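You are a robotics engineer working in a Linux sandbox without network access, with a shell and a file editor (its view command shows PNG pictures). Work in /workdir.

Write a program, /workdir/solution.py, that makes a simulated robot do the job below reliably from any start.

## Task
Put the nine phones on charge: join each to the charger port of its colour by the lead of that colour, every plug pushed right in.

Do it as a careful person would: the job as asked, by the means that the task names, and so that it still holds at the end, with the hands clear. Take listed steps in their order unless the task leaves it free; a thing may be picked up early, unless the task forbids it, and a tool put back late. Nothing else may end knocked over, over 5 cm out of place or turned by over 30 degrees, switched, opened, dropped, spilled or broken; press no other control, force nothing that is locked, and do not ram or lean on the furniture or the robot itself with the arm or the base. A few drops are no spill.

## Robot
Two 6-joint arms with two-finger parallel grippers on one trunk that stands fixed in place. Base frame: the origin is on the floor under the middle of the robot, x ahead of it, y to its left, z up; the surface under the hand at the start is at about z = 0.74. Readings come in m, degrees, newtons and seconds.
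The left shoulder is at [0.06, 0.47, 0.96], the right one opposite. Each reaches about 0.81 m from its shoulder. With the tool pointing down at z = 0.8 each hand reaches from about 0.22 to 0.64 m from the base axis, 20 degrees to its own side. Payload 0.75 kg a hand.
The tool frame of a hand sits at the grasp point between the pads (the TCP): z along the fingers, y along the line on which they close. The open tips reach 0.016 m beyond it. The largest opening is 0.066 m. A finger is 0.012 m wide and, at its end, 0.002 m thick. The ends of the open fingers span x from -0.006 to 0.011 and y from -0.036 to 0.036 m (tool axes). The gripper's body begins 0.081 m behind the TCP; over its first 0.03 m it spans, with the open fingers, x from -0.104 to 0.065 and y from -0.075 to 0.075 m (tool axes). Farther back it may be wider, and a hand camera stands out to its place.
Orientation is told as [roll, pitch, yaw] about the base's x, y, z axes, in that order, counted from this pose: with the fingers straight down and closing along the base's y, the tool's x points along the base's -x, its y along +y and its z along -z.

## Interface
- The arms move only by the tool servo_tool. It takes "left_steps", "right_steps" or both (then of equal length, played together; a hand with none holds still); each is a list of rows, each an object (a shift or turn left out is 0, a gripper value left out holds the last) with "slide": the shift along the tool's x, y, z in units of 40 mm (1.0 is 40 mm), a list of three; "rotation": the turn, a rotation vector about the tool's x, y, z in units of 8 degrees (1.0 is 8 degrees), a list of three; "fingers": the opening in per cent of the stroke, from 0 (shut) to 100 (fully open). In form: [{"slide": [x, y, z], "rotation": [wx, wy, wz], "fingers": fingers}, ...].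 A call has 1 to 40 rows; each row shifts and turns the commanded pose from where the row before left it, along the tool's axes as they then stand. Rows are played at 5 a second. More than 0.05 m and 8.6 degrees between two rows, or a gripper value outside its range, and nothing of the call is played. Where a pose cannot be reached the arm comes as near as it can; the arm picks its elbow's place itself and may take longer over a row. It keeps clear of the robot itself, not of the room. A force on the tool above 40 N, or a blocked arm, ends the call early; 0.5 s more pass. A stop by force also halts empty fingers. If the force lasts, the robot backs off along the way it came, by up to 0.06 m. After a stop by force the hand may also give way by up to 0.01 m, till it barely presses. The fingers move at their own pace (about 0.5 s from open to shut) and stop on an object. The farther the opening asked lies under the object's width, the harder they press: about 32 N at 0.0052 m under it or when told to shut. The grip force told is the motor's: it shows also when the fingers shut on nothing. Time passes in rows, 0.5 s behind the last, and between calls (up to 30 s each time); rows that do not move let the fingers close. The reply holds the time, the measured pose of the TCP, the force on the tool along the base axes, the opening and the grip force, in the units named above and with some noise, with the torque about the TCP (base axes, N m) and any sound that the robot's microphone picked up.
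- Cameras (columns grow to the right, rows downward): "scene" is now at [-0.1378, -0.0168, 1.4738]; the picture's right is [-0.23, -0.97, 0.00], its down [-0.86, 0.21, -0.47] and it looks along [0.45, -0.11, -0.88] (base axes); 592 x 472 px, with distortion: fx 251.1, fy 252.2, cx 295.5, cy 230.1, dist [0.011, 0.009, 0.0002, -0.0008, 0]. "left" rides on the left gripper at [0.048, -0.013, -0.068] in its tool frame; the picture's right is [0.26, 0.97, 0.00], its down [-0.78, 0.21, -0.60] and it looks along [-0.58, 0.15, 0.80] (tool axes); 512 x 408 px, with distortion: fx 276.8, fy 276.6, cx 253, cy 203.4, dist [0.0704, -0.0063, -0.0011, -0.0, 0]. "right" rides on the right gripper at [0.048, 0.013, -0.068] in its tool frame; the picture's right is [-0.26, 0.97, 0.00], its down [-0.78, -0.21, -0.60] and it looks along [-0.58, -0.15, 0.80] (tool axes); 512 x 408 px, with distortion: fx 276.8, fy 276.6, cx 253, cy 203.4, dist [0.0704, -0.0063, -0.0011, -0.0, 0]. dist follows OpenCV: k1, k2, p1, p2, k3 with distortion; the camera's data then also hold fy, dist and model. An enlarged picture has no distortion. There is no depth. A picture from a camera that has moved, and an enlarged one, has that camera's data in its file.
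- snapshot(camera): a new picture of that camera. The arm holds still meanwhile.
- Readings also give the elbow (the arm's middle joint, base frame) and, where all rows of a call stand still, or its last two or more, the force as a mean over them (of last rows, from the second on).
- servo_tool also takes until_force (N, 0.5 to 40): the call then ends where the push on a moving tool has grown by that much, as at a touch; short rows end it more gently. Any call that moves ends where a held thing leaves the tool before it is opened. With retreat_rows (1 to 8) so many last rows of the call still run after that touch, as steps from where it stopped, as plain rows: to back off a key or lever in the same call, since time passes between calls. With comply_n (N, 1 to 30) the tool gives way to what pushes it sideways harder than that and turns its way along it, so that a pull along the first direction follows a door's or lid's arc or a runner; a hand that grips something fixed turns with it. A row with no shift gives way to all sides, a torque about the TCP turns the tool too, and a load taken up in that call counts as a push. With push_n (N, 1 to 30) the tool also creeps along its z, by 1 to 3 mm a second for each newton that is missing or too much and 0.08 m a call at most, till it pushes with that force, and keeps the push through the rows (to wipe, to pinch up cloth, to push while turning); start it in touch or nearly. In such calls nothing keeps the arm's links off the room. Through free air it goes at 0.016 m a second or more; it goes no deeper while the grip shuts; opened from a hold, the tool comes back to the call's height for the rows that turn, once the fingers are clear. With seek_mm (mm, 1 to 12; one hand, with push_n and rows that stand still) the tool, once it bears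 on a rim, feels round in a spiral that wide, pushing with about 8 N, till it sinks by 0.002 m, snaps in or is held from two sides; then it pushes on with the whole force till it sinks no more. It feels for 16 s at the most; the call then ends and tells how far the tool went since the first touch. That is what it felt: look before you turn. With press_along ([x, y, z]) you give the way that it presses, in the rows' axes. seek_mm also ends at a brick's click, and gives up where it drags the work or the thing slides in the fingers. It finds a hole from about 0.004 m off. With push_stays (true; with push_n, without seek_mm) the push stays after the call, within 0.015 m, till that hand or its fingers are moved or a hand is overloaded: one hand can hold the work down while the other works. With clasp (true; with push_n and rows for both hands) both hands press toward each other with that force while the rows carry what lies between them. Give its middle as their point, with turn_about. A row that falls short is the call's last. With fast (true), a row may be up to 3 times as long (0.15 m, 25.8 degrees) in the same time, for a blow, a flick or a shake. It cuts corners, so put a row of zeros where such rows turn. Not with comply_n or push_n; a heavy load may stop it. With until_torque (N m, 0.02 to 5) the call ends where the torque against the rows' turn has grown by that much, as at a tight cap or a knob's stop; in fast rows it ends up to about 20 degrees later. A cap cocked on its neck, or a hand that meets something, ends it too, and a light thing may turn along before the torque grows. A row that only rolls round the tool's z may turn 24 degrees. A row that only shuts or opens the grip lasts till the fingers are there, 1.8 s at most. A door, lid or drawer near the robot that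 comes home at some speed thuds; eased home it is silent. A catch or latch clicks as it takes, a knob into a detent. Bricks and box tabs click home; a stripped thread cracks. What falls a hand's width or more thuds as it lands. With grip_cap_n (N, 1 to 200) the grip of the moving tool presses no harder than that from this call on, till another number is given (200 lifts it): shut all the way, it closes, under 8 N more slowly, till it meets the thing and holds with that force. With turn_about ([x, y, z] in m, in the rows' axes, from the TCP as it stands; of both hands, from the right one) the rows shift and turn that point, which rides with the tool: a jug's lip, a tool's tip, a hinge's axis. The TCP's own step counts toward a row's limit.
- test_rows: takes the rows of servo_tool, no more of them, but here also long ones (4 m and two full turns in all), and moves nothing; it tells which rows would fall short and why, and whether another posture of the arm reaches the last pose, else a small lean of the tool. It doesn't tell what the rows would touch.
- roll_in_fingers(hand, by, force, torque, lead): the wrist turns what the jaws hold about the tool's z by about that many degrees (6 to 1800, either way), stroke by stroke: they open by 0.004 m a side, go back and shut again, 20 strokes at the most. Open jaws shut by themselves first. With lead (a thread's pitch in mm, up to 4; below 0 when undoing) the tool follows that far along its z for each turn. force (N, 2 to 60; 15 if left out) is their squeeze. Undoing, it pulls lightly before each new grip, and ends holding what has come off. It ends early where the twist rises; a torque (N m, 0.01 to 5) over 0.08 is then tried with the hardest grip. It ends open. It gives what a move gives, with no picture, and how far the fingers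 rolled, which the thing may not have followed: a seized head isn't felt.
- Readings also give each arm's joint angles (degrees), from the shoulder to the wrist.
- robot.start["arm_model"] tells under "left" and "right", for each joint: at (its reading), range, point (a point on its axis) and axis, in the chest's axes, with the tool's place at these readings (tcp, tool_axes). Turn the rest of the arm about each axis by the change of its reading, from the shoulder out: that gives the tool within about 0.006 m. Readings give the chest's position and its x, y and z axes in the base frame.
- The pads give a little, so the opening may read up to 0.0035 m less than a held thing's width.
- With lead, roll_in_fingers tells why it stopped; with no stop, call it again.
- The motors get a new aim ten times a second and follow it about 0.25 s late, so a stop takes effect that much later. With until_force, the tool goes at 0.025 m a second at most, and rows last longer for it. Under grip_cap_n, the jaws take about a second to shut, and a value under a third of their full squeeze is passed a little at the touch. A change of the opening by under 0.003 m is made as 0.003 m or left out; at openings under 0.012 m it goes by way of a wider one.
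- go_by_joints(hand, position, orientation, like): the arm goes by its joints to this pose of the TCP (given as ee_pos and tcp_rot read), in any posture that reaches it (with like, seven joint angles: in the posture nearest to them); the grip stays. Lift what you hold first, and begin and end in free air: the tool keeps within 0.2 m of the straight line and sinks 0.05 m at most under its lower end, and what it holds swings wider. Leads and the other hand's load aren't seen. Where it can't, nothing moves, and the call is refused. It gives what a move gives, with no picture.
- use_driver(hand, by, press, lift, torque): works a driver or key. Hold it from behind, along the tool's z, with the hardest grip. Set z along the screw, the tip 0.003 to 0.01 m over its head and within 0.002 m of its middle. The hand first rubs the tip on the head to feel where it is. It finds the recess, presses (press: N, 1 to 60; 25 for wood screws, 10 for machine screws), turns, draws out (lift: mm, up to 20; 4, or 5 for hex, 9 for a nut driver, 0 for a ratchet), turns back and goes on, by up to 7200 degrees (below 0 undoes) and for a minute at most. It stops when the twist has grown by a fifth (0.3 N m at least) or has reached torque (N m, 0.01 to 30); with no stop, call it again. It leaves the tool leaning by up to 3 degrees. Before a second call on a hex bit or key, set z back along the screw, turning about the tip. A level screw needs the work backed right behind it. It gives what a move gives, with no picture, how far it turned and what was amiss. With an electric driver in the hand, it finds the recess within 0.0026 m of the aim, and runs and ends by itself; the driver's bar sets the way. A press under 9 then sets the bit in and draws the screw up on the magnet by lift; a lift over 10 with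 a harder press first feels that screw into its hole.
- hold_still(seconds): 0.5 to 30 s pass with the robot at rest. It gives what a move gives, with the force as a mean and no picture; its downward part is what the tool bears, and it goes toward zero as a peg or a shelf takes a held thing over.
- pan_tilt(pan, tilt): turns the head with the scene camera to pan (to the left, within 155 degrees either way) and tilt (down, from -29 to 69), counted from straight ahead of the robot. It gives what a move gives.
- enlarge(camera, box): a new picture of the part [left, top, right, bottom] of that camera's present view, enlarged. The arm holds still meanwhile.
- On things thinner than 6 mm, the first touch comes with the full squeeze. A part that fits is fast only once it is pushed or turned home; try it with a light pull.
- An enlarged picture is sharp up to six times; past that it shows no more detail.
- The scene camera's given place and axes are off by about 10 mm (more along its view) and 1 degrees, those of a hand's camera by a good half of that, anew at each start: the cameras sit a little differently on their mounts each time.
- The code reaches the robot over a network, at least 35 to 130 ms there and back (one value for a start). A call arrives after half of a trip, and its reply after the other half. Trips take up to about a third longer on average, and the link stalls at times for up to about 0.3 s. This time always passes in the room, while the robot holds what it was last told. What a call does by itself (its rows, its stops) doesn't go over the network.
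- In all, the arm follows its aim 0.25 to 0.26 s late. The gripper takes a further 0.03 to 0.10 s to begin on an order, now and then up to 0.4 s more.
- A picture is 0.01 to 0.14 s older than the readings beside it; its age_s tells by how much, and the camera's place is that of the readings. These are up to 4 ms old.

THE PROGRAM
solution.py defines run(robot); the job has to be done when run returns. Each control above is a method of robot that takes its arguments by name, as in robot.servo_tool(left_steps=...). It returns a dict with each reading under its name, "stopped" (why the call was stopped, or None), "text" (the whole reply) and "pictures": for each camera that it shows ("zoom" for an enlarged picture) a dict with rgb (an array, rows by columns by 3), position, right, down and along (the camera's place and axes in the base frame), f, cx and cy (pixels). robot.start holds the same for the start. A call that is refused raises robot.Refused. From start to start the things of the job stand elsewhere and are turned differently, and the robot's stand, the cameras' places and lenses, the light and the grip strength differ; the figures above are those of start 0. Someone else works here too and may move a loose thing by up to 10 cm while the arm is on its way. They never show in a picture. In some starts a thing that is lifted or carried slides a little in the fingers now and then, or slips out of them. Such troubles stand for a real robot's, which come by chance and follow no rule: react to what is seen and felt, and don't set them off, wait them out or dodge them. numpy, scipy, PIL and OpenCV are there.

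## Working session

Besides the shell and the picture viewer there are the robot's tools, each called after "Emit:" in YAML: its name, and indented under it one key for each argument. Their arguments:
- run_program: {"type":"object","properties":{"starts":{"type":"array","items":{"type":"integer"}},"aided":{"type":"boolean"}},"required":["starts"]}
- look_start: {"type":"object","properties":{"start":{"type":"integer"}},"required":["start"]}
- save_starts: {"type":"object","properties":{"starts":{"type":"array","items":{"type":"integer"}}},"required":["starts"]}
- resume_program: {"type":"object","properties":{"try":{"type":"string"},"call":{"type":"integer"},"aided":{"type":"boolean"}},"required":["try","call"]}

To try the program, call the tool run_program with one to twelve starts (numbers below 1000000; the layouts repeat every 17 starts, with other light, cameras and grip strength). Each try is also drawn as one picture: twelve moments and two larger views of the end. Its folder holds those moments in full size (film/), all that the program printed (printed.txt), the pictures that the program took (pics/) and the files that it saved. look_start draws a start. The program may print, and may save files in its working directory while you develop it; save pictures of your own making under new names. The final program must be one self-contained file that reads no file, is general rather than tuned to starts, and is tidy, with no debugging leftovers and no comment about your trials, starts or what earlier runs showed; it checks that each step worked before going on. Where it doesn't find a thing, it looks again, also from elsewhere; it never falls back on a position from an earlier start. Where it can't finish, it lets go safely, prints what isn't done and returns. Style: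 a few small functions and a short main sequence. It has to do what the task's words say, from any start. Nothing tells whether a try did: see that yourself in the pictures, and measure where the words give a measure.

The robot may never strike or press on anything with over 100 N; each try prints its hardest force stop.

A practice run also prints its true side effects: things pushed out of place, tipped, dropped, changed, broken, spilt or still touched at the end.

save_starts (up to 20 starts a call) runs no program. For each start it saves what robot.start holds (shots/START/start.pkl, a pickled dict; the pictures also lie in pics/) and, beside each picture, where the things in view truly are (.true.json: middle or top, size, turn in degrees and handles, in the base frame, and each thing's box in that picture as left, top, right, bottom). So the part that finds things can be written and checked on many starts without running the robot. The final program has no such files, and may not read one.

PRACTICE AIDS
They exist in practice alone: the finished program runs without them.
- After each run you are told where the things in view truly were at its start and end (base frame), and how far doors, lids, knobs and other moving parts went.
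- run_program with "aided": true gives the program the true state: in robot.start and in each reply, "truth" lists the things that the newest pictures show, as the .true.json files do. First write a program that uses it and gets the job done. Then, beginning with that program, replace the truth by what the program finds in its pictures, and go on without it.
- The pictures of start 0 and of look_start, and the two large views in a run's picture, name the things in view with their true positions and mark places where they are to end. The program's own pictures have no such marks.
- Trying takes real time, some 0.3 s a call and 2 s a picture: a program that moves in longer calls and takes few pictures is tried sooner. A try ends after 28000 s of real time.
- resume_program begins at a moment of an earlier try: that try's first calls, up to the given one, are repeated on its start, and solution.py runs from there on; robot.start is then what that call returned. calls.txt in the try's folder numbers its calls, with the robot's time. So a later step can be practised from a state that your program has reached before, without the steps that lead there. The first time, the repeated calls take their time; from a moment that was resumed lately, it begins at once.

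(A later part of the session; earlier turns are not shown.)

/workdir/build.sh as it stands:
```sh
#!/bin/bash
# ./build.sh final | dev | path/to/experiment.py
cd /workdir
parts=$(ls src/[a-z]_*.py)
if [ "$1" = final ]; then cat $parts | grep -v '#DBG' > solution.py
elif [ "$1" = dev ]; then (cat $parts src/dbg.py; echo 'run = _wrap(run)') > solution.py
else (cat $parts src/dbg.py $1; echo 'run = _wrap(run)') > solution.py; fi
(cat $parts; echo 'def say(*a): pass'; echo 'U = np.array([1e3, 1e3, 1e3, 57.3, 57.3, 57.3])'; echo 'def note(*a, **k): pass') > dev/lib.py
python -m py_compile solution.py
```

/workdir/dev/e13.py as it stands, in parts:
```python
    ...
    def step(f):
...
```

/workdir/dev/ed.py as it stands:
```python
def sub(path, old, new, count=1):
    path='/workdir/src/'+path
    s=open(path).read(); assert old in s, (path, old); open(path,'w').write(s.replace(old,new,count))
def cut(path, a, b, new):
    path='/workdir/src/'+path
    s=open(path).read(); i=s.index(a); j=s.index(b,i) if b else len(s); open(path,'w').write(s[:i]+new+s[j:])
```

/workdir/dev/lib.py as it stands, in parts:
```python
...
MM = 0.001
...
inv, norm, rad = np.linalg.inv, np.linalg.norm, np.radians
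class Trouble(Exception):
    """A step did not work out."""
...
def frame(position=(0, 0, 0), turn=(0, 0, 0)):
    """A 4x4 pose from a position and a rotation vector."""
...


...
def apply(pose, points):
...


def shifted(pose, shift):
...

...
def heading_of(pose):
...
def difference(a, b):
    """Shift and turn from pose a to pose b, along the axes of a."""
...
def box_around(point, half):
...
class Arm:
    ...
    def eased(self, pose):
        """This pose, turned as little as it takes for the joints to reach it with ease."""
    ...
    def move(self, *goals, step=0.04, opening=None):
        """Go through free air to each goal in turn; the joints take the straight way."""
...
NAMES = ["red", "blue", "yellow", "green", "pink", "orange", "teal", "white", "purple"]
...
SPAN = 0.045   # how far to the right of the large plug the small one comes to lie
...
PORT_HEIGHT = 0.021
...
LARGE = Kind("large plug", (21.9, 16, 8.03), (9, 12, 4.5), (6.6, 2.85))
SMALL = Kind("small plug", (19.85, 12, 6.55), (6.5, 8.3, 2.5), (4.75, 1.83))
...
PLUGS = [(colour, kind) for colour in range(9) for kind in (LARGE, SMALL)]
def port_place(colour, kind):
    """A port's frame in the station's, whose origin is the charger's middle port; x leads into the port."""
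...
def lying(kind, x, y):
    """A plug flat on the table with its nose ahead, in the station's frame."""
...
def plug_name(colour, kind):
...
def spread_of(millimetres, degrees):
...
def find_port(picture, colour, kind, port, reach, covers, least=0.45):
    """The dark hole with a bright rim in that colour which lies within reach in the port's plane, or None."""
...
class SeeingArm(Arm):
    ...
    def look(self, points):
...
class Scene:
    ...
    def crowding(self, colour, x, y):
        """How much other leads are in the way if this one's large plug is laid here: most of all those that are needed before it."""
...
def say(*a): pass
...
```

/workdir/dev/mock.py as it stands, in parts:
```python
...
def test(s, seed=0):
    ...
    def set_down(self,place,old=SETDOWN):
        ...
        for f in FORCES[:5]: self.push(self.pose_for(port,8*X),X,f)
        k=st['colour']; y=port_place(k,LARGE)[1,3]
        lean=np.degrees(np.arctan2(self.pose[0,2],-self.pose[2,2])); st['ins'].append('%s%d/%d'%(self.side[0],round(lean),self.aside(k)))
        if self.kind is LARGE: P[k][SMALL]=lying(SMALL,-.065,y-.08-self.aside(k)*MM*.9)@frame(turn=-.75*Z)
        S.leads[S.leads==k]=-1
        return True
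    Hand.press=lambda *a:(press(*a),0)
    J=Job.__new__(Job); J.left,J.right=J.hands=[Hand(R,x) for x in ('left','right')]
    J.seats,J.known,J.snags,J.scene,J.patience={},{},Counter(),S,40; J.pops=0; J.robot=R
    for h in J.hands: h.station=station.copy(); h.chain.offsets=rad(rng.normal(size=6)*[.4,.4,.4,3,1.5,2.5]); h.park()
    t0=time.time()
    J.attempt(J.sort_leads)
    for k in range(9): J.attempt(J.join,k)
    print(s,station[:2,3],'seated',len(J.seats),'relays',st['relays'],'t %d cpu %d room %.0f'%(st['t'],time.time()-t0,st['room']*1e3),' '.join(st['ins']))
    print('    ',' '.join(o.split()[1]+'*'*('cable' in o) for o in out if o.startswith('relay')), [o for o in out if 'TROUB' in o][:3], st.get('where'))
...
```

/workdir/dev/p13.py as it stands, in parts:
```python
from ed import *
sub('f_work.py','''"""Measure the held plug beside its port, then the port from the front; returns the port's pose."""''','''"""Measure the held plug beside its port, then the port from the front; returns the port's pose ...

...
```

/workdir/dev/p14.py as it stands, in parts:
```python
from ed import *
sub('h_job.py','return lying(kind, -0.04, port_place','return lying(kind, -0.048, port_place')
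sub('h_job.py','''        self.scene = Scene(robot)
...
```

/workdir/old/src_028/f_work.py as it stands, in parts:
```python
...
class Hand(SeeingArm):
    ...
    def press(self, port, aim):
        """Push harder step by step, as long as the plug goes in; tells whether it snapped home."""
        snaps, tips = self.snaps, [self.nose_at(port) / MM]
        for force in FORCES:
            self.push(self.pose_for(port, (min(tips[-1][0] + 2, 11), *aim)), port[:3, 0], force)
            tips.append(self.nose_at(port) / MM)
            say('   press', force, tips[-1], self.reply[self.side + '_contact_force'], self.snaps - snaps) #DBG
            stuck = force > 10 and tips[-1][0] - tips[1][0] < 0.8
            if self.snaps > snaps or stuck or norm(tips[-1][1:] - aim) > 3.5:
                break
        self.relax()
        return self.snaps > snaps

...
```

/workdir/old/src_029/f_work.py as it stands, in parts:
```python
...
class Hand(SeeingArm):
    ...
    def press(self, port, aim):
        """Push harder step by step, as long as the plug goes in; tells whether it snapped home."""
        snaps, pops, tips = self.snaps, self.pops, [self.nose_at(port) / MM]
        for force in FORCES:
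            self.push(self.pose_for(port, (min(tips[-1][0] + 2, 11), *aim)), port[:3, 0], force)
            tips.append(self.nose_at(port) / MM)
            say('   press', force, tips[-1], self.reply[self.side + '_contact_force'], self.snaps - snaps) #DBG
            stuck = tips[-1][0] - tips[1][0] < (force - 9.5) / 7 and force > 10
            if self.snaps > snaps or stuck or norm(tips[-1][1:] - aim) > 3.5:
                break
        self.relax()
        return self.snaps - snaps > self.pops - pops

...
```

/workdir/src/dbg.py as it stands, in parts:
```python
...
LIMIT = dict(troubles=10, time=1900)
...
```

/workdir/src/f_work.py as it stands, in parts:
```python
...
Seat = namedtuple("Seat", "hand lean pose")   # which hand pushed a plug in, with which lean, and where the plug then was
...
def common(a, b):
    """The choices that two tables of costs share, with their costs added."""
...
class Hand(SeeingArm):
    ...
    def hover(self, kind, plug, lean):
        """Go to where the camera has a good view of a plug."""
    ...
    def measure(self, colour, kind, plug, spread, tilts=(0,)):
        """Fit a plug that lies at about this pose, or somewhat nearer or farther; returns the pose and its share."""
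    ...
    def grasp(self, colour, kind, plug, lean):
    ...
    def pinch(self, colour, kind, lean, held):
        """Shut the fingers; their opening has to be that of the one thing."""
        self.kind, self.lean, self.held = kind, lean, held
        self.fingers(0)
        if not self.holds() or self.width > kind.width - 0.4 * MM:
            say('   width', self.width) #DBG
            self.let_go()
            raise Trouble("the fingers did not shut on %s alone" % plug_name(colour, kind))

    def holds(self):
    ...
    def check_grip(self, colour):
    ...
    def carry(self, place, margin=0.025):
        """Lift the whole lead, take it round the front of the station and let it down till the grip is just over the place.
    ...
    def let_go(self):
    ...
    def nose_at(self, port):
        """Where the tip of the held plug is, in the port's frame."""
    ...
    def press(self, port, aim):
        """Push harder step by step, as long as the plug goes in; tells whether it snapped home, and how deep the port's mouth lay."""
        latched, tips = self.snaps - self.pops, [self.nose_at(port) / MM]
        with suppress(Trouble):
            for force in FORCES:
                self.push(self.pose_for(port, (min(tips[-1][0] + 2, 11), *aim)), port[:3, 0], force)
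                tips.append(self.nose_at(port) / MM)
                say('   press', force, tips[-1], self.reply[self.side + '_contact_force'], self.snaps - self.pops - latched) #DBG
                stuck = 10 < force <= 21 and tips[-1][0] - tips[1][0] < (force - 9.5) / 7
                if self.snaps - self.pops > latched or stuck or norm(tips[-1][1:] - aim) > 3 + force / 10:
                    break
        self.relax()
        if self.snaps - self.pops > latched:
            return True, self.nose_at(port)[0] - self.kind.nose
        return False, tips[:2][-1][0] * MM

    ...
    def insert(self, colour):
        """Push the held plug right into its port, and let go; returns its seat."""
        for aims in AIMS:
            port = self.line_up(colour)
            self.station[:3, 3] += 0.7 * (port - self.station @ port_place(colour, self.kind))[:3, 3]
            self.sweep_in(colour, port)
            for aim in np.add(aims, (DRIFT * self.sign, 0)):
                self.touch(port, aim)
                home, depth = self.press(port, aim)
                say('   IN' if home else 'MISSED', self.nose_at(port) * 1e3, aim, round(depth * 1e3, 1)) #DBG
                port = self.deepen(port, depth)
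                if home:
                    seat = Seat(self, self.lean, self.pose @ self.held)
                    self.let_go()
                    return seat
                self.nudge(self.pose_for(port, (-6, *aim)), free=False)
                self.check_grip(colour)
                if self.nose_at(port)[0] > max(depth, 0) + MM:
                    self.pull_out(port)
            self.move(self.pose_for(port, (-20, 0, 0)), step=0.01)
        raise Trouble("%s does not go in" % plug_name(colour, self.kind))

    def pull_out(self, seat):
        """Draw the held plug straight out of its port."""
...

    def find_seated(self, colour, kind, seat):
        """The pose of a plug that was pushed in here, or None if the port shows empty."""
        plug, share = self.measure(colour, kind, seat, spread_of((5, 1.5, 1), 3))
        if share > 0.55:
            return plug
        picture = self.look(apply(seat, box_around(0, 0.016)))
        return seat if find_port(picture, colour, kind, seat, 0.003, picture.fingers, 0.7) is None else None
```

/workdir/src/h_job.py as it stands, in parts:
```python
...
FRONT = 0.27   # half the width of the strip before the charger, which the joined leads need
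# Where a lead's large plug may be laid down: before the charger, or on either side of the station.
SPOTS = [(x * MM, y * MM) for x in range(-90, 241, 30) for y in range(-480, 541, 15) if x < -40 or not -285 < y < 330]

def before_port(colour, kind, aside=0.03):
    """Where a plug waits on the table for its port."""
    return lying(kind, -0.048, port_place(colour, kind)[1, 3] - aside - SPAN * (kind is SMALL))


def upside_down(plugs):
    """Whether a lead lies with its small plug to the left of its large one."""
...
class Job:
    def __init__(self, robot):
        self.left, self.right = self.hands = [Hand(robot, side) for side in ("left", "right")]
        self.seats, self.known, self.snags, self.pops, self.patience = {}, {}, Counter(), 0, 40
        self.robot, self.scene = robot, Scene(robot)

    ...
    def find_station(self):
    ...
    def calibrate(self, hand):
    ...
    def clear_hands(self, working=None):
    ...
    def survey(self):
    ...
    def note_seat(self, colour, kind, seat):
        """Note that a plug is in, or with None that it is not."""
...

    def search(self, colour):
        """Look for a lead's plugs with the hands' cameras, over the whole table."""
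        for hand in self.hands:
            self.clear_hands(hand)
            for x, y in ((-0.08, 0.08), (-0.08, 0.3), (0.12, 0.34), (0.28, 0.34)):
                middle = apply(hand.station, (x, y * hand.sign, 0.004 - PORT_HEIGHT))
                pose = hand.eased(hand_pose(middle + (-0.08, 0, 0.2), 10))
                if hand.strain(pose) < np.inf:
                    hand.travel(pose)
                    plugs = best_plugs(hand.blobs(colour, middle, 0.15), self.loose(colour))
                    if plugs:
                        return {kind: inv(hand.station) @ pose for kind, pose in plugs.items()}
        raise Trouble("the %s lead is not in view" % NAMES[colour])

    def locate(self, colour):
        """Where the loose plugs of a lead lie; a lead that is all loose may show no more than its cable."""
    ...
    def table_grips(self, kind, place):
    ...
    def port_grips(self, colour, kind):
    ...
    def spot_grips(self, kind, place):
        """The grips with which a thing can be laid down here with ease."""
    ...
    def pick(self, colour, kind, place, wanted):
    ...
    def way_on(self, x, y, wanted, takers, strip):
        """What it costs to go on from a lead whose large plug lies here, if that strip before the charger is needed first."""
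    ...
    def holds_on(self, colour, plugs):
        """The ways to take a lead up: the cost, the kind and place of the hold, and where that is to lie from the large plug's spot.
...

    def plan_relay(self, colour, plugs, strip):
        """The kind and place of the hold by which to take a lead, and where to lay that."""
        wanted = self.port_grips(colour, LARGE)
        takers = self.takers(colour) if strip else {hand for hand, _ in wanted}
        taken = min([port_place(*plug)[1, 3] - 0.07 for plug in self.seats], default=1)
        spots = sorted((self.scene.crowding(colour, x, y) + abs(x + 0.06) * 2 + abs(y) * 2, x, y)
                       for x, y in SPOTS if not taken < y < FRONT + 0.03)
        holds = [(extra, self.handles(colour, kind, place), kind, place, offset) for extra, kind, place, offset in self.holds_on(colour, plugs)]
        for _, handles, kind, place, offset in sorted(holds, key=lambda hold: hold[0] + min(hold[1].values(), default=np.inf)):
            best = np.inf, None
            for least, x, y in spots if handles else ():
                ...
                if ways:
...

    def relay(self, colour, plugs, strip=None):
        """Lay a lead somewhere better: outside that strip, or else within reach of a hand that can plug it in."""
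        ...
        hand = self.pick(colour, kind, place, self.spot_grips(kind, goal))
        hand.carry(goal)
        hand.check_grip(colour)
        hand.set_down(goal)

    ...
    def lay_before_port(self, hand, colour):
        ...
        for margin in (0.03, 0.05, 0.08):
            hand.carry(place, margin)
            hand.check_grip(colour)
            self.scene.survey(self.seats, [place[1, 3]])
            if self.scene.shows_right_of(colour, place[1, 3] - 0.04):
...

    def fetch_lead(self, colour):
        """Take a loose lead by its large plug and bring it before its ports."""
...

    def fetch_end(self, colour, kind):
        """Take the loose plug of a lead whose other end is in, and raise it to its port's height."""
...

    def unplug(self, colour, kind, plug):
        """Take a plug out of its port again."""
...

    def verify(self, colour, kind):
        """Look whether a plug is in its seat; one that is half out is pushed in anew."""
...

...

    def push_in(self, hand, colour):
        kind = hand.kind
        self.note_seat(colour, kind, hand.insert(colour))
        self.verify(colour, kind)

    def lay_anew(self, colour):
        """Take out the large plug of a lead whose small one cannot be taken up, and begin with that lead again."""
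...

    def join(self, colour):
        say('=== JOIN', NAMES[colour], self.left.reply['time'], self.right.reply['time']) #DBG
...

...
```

```bash
cd /workdir; cp -r src old/src_038; cd dev; cat > p15.py <<'EOF'
from ed import *
# press: a neighbour's pop must not cancel the snap
sub('f_work.py', "latched, tips = self.snaps - self.pops, [self.nose_at(port) / MM]", "snaps, tips = self.snaps, [self.nose_at(port) / MM]")
sub('f_work.py', "self.snaps - self.pops - latched) #DBG", "self.snaps - snaps) #DBG")
sub('f_work.py', "if self.snaps - self.pops > latched or stuck", "if self.snaps > snaps or stuck")
sub('f_work.py', "if self.snaps - self.pops > latched:", "if self.snaps > snaps:")
sub('f_work.py', """                    seat = Seat(self, self.lean, self.pose @ self.held)
                    self.let_go()
                    return seat
""", """                    self.let_go()
                    return Seat(self, self.lean, port)
""")
cut('f_work.py', "    def find_seated(", None, '''    def find_seated(self, colour, kind, seat, trusting):
        """The pose of a plug that was pushed in here, or None. If trusting, a hidden plug counts as in unless its port shows empty."""
        plug, share = self.measure(colour, kind, seat, spread_of((5, 1.5, 1), 3))
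        if share > 0.55:
            return plug
        picture = self.look(apply(seat, box_around(0, 0.016)))
        return seat if trusting and find_port(picture, colour, kind, seat, 0.003, picture.fingers, 0.7) is None else None
''')
sub('h_job.py', "self.seats, self.known, self.snags, self.pops, self.patience = {}, {}, Counter(), 0, 40",
 """self.seats, self.known = {}, {}   # the plugs that are in, and the grips worked out for spots on the table
        self.snags = Counter()            # how often each thing was tried in vain
        self.patience = 50                # how many more troubles are borne
        self.false_alarms = 0             # plugs heard to come out, though all were seen to be in""")
cut('h_job.py', "    def plan_relay(", "    def relay(", '''    def best_spot(self, colour, kind, handles, offset, strip=None):
        """Where best to lay the hold on a lead that is taken with one of these grips, or None."""
        wanted = self.port_grips(colour, LARGE)
        takers = self.takers(colour) if strip else {hand for hand, _ in wanted}
        taken = min([port_place(*plug)[1, 3] - 0.07 for plug in self.seats], default=1)
        spots = [(x, y) for x, y in SPOTS if handles and not taken < y < FRONT + 0.03]
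        best = np.inf, None
        for least, x, y in sorted((self.scene.crowding(colour, x, y) + abs(x + 0.06) * 2 + abs(y) * 2, x, y) for x, y in spots):
            goal = lying(kind, x, y) @ offset
            ways = common(handles, self.spot_grips(kind, goal)) if least < best[0] else {}
            if ways:
                cost = least + min(ways.values()) + self.way_on(x, y, wanted, takers, strip)
                best = min(best, (cost, goal), key=lambda option: option[0])
        return best[1]

    def plan_relay(self, colour, plugs, strip):
        """The kind and place of the hold by which to take a lead, and where to lay that."""
        holds = [(extra, self.handles(colour, kind, place), kind, place, offset) for extra, kind, place, offset in self.holds_on(colour, plugs)]
        for _, handles, kind, place, offset in sorted(holds, key=lambda hold: hold[0] + min(hold[1].values(), default=np.inf)):
            goal = self.best_spot(colour, kind, handles, offset, strip)
            if goal is not None:
                say('relay', NAMES[colour], strip and np.round(strip, 2), kind.name, 'FLIP' * bool(upside_down(plugs)), place[:2, 3] * 1e3, round(np.degrees(heading_of(place))), '->', goal[:2, 3] * 1e3, round(np.degrees(heading_of(goal)))) #DBG
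                return kind, place, goal
        raise Trouble("no hand can take the %s lead" % NAMES[colour])

    def check_carry(self, hand, colour):
        hand.check_grip(colour)
        if self.plugs_out():
            raise Trouble("the %s lead has pulled out a plug" % NAMES[colour])

''')
sub('h_job.py', """        hand.carry(goal)
        hand.check_grip(colour)
""", """        hand.carry(goal)
        self.check_carry(hand, colour)
""")
sub('h_job.py', """            hand.carry(place, margin)
            hand.check_grip(colour)
""", """            hand.carry(place, margin)
            self.check_carry(hand, colour)
""")
sub('h_job.py', """    def search(self, colour):""", '''    def plugs_out(self):
        """By the sounds, how many of the plugs noted as in have come out again."""
        return max(0, len(self.seats) - sum(hand.snaps - hand.pops for hand in self.hands) - self.false_alarms)

    def search(self, colour):''')
cut('h_job.py', "    def fetch_end(", "    def unplug(", '''    def fetch_end(self, colour):
        """Take the small plug of a lead whose large one is in, and raise it to its port's height."""
        home, wanted = before_port(colour, SMALL), self.port_grips(colour, SMALL)
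        self.snags[colour, "end"] += 1
        place = self.locate(colour)[SMALL]
        if not common(self.table_grips(SMALL, place), wanted):
            hand = self.pick(colour, SMALL, place, self.table_grips(SMALL, home))
            hand.move(hand.eased(shifted(hand.pose, 0.03 * Z)), shifted(hand.station @ home @ inv(hand.held), 0.03 * Z), step=0.02)
            hand.set_down(home)
            place = home
        hand = self.pick(colour, SMALL, place, wanted)
        hand.home, self.snags[colour, "end"] = home, 0
        hand.move(hand.eased(shifted(hand.pose, (-0.005, 0, port_place(colour, SMALL)[2, 3] + PORT_HEIGHT))), step=0.02)
        return hand

''')
cut('h_job.py', "    def verify(self", "    def push_in(", '''    def verify(self, colour, kind, trusting=True):
        """Look whether a plug is in its seat; one that is half out is pushed in anew."""
        hand, _, seat = self.seats[colour, kind]
        plug = hand.find_seated(colour, kind, seat, trusting)
        if plug is None:
            say('GONE', plug_name(colour, kind), trusting) #DBG
            self.note_seat(colour, kind, None)
        elif difference(seat, plug)[0] < -3.5 * MM:
            say('AJAR', plug_name(colour, kind)) #DBG
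            self.note_seat(colour, kind, self.unplug(colour, kind, plug).insert(colour))

    def verify_all(self):
        """If a plug was heard to come out, look at those that were in till it is found."""
        for trusting in (True, False):
            for (colour, kind), (hand, lean, seat) in reversed(self.seats.items()):
                if self.plugs_out():
                    self.clear_hands(hand)
                    hand.hover(kind, seat, lean)
                    self.verify(colour, kind, trusting)
        self.false_alarms += self.plugs_out()

''')
cut('h_job.py', "    def join(self", None, '''    def take_off(self, colour):
        """Take out the small plug of a lead whose large one has come out, and lay that lead on the table again."""
        hand, lean, seat = self.seats[colour, SMALL]
        self.survey()
        goal = self.best_spot(colour, SMALL, {(hand, lean): 0}, frame(-SPAN * Y))
        goal = before_port(colour, SMALL) if goal is None else goal
        say('TAKE OFF', NAMES[colour], goal[:2, 3] * 1e3) #DBG
        self.unplug(colour, SMALL, seat).carry(goal)
        self.check_carry(hand, colour)
        hand.set_down(goal)

    def next_lead(self):
        """The leftmost lead that is not joined, or None. One that goes on failing is left for the end, and then given up."""
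        waiting = [colour for colour in range(9) if self.loose(colour) and self.snags[colour, "steps"] < 2 * STEPS]
        return min(waiting, key=lambda colour: self.snags[colour, "steps"] >= STEPS, default=None) if self.patience else None

    def work_on(self, colour):
        """Do the next step that a lead needs."""
        say('=== JOIN', NAMES[colour], self.left.reply['time'], self.right.reply['time']) #DBG
        loose = self.loose(colour)
        self.snags[colour, "steps"] += 1
        if len(loose) == 2:
            self.push_in(self.fetch_lead(colour), colour)
        elif loose == [LARGE]:
            self.take_off(colour)
        elif self.snags[colour, "end"] < 3:
            self.push_in(self.fetch_end(colour), colour)
        else:
            self.lay_anew(colour)

    def attempt(self, step, *arguments, tries=5):
        """Do a step; after trouble, clear the hands away and begin it again. Tells whether it was done."""
        for _ in range(min(tries, self.patience)):
            try:
                step(*arguments)
                return True
            except (Trouble, self.robot.Refused):
                say('TROUBLE', __import__('sys').exc_info()[1]) #DBG
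                self.patience -= 1
                self.withdraw()
        return False

    def withdraw(self):
        for hand in self.hands * 2:
            with suppress(Trouble, self.robot.Refused):
                hand.withdraw()

    def report(self):
        for colour, kind in PLUGS:
            if (colour, kind) not in self.seats:
                print("Not done: %s is not in its port." % plug_name(colour, kind))
        if self.plugs_out():
            print("Not done: a plug was heard to come out again.")


def run(robot):
    job = Job(robot)
    if job.attempt(job.find_station) and all(job.attempt(job.calibrate, hand) for hand in job.hands):
        job.attempt(job.sort_leads)
        for colour in iter(job.next_lead, None):
            job.attempt(job.work_on, colour, tries=1)
            job.attempt(job.verify_all)
    job.withdraw()
    job.report()
''')
sub('h_job.py', "# Where a lead's large plug may be laid down", "STEPS = 16     # after so many steps on one lead, the others come first\n# Where a lead's large plug may be laid down")
sub('h_job.py', "def before_port(colour, kind, aside=0.03):", "def before_port(colour, kind, aside=0.03):")
EOF
python p15.py; cd ..; ./build.sh dev; cd dev
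sed -i 's/J.pops=0; J.robot=R/J.false_alarms=99; J.robot=R/; s/for k in range(9): J.attempt(J.join,k)/for k in iter(J.next_lead,None): J.attempt(J.work_on,k,tries=1)/' mock.py; python mock.py 0 4 | cut -c1-300
```

```text
0 [ 0.48 -0.07] seated 18 relays 8 t 829 cpu 26 room 0 l30/40 l30/40 l30/40 l30/40 r30/40 l30/22 r20/40 r30/40 r30/40 r30/40 r30/40 r30/40 r10/40 r30/40 r30/40 r30/40 r20/40 r30/40
     white yellow yellow orange orange teal teal blue [] {('push', 'press', 'left', 'large plug', 30, 'st'): [-4.0, 181.0, 13.0, np.float64(0.5)], ('let_go', 'insert', 'left', 'large plug', 30, 'st'): [21.0, 198.0, 23.0, np.float64(0.1)], ('push', 'press', 'left', 'small plug', 30, 'st'): [36.0, 181
4 [0.48 0.03] seated 18 relays 8 t 833 cpu 26 room 0 l10/40 l25/40 l30/40 l25/40 l10/40 l30/40 l30/40 l30/40 r30/40 l30/40 r10/40 r35/40 r30/40 r30/40 r30/40 r30/40 r30/40 r30/40
     pink white orange orange teal teal blue green [] {('push', 'press', 'left', 'large plug', 10, 'st'): [-13.0, 175.0, 11.0, np.float64(1.0)], ('let_go', 'insert', 'left', 'large plug', 10, 'st'): [20.0, 189.0, 26.0, np.float64(2.0)], ('push', 'press', 'left', 'small plug', 25, 'st'): [35.0, 178.0
```

```bash
cd /workdir/dev; cat > p16.py <<'EOF'
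from ed import *
sub('f_work.py', """                    self.let_go()
                    return Seat(self, self.lean, port)
""", """                    return Seat(self, self.lean, port)
""")
sub('f_work.py', "Push the held plug right into its port, and let go; returns its seat.", "Push the held plug right into its port; returns its seat.")
sub('h_job.py', "            self.note_seat(colour, kind, self.unplug(colour, kind, plug).insert(colour))\n", "            self.push_in(self.unplug(colour, kind, plug), colour)\n")
sub('h_job.py', "elif difference(seat, plug)[0] < -3.5 * MM:\n", "elif difference(seat, plug)[0] < -3.5 * MM and self.snags[colour, \"ajar\"] < 3:\n            self.snags[colour, \"ajar\"] += 1\n")
sub('h_job.py', """        self.note_seat(colour, kind, hand.insert(colour))
""", """        self.note_seat(colour, kind, hand.insert(colour))
        hand.let_go()
""")
EOF
python p16.py
cat > e23.py <<'EOF'
LIMIT.update(troubles=16, time=1700)
def run(robot):
    job = Job(robot)
    job.find_station()
    for hand in job.hands: job.calibrate(hand)
    k = int(abs(robot.start['left_ee_pos'][0]) * 1e4)
    y = job.right.station[1, 3]
    cols = COLS(y)
    say('COLS', cols, y)
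    for c in range(9):
        if c not in cols: job.snags[c, 'steps'] = 99
    def pop(c):
        hand, lean, seat = job.seats[c, LARGE]
        job.clear_hands(hand); hand.hover(LARGE, seat, lean); hand.home = before_port(c, LARGE)
        hand.grasp(c, LARGE, seat, lean); hand.pull_out(seat); hand.let_go(); say('DROP forced large', NAMES[c])
        job.survey()
    todo = [(cols[0], cols[0]), (cols[1], cols[1]), (cols[1], cols[0])]
    for colour in iter(job.next_lead, None):
        job.attempt(job.work_on, colour, tries=1)
        if todo and not job.loose(todo[0][0]) and not job.loose(todo[0][1]):
            job.attempt(pop, todo.pop(0)[1], tries=1)
        job.attempt(job.verify_all)
    job.withdraw(); job.survey(); job.report()
COLS = lambda y: [1, 2] if y < -0.03 else [6, 7]
EOF
cd ..; ./build.sh dev/e23.py
```

```text
(no output)
```

Emit:
run_program:
  starts: [0,4]

```text
start 0: the program ran to its end; ended at 1701 s after 1583 calls; force stops 1, the hardest at 40 N; side effects: none; picture: runs/039_start0/film.png
truly, at the start (base frame, m): red charging lead middle [0.26, 0.075, 0.742]; red large plug middle [0.326, 0.123, 0.744], turned -69.0 degrees; red small plug middle [0.34, 0.083, 0.743], turned -69.0 degrees; blue charging lead middle [0.573, -0.361, 0.742]; blue large plug middle [0.65, -0.334, 0.744], turned -86.0 degrees; blue small plug middle [0.651, -0.376, 0.743], turned -86.0 degrees; yellow charging lead middle [0.312, 0.298, 0.742]; yellow large plug middle [0.392, 0.316, 0.744], turned -92.0 degrees; yellow small plug middle [0.388, 0.274, 0.743], turned -92.0 degrees; green charging lead middle [0.425, -0.475, 0.742]; green large plug middle [0.497, -0.435, 0.744], turned -76.0 degrees; green small plug middle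 [0.505, -0.476, 0.743], turned -76.0 degrees; pink charging lead middle [0.272, -0.255, 0.742]; pink large plug middle [0.347, -0.224, 0.744], turned -82.0 degrees; pink small plug middle [0.351, -0.265, 0.743], turned -82.0 degrees; orange charging lead middle [0.614, 0.234, 0.742]
truly, at the end (base frame, m): red charging lead middle [0.292, 0.241, 0.743]; red large plug middle [0.385, 0.247, 0.745], turned -101.0 degrees; red small plug middle [0.33, 0.162, 0.743], turned -135.0 degrees; blue charging lead middle [0.417, -0.014, 0.753]; blue large plug middle [0.47, 0.059, 0.762], turned -90.0 degrees; yellow charging lead middle [0.425, -0.007, 0.765]; yellow large plug middle [0.469, 0.016, 0.761], turned -90.0 degrees; yellow small plug middle [0.51, 0.016, 0.797], turned -90.0 degrees; green charging lead middle [0.425, -0.475, 0.742]; green large plug middle [0.497, -0.435, 0.744], turned -76.0 degrees; green small plug middle [0.505, -0.476, 0.743], turned -76.0 degrees; pink charging lead middle [0.272, -0.255, 0.742]; pink large plug middle [0.347, -0.224, 0.744], turned -82.0 degrees; pink small plug middle [0.351, -0.265, 0.743], turned -82.0 degrees; orange charging lead middle [0.614, 0.234, 0.742]; orange large plug middle [0.696, 0.243, 0.744], turned -99.0 degrees
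aborted

start 4: the program ran to its end; ended at 1702 s after 1756 calls; force stops 0; side effects: ch white lead c is still touched; picture: runs/039_start4/film.png
truly, at the start (base frame, m): red charging lead middle [0.245, 0.325, 0.742]; red large plug middle [0.325, 0.309, 0.744], turned -116.0 degrees; red small plug middle [0.305, 0.272, 0.743], turned -116.0 degrees; blue charging lead middle [0.412, -0.247, 0.742]; blue large plug middle [0.493, -0.258, 0.744], turned -112.0 degrees; blue small plug middle [0.475, -0.296, 0.743], turned -112.0 degrees; yellow charging lead middle [0.368, 0.459, 0.742]; yellow large plug middle [0.445, 0.485, 0.744], turned -86.0 degrees; yellow small plug middle [0.446, 0.443, 0.743], turned -86.0 degrees; green charging lead middle [0.533, -0.423, 0.742]; green large plug middle [0.589, -0.364, 0.744], turned -58.0 degrees; green small plug middle [0.609, -0.401, 0.743], turned -58.0 degrees; pink charging lead middle [0.351, -0.136, 0.742]; pink large plug middle [0.432, -0.126, 0.744], turned -98.0 degrees; pink small plug middle [0.424, -0.167, 0.743], turned -98.0 degrees; orange charging lead middle [0.668, 0.33, 0.742]
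truly, at the end (base frame, m): red charging lead middle [0.245, 0.325, 0.742]; red large plug middle [0.325, 0.309, 0.744], turned -116.0 degrees; red small plug middle [0.305, 0.272, 0.743], turned -116.0 degrees; blue charging lead middle [0.415, -0.285, 0.743]; yellow charging lead middle [0.368, 0.459, 0.742]; yellow large plug middle [0.445, 0.485, 0.744], turned -86.0 degrees; yellow small plug middle [0.446, 0.443, 0.743], turned -86.0 degrees; green charging lead middle [0.533, -0.423, 0.742]; green large plug middle [0.589, -0.364, 0.744], turned -58.0 degrees; green small plug middle [0.609, -0.401, 0.743], turned -58.0 degrees; pink charging lead middle [0.595, -0.273, 0.743]; pink large plug middle [0.68, -0.255, 0.745], turned -96.0 degrees; orange charging lead middle [0.668, 0.33, 0.742]; orange large plug middle [0.746, 0.306, 0.744], turned -122.0 degrees; orange small plug middle [0.722, 0.271, 0.743], turned -122.0 degrees; teal charging lead middle [0.412, -0.12, 0.752]
aborted
```

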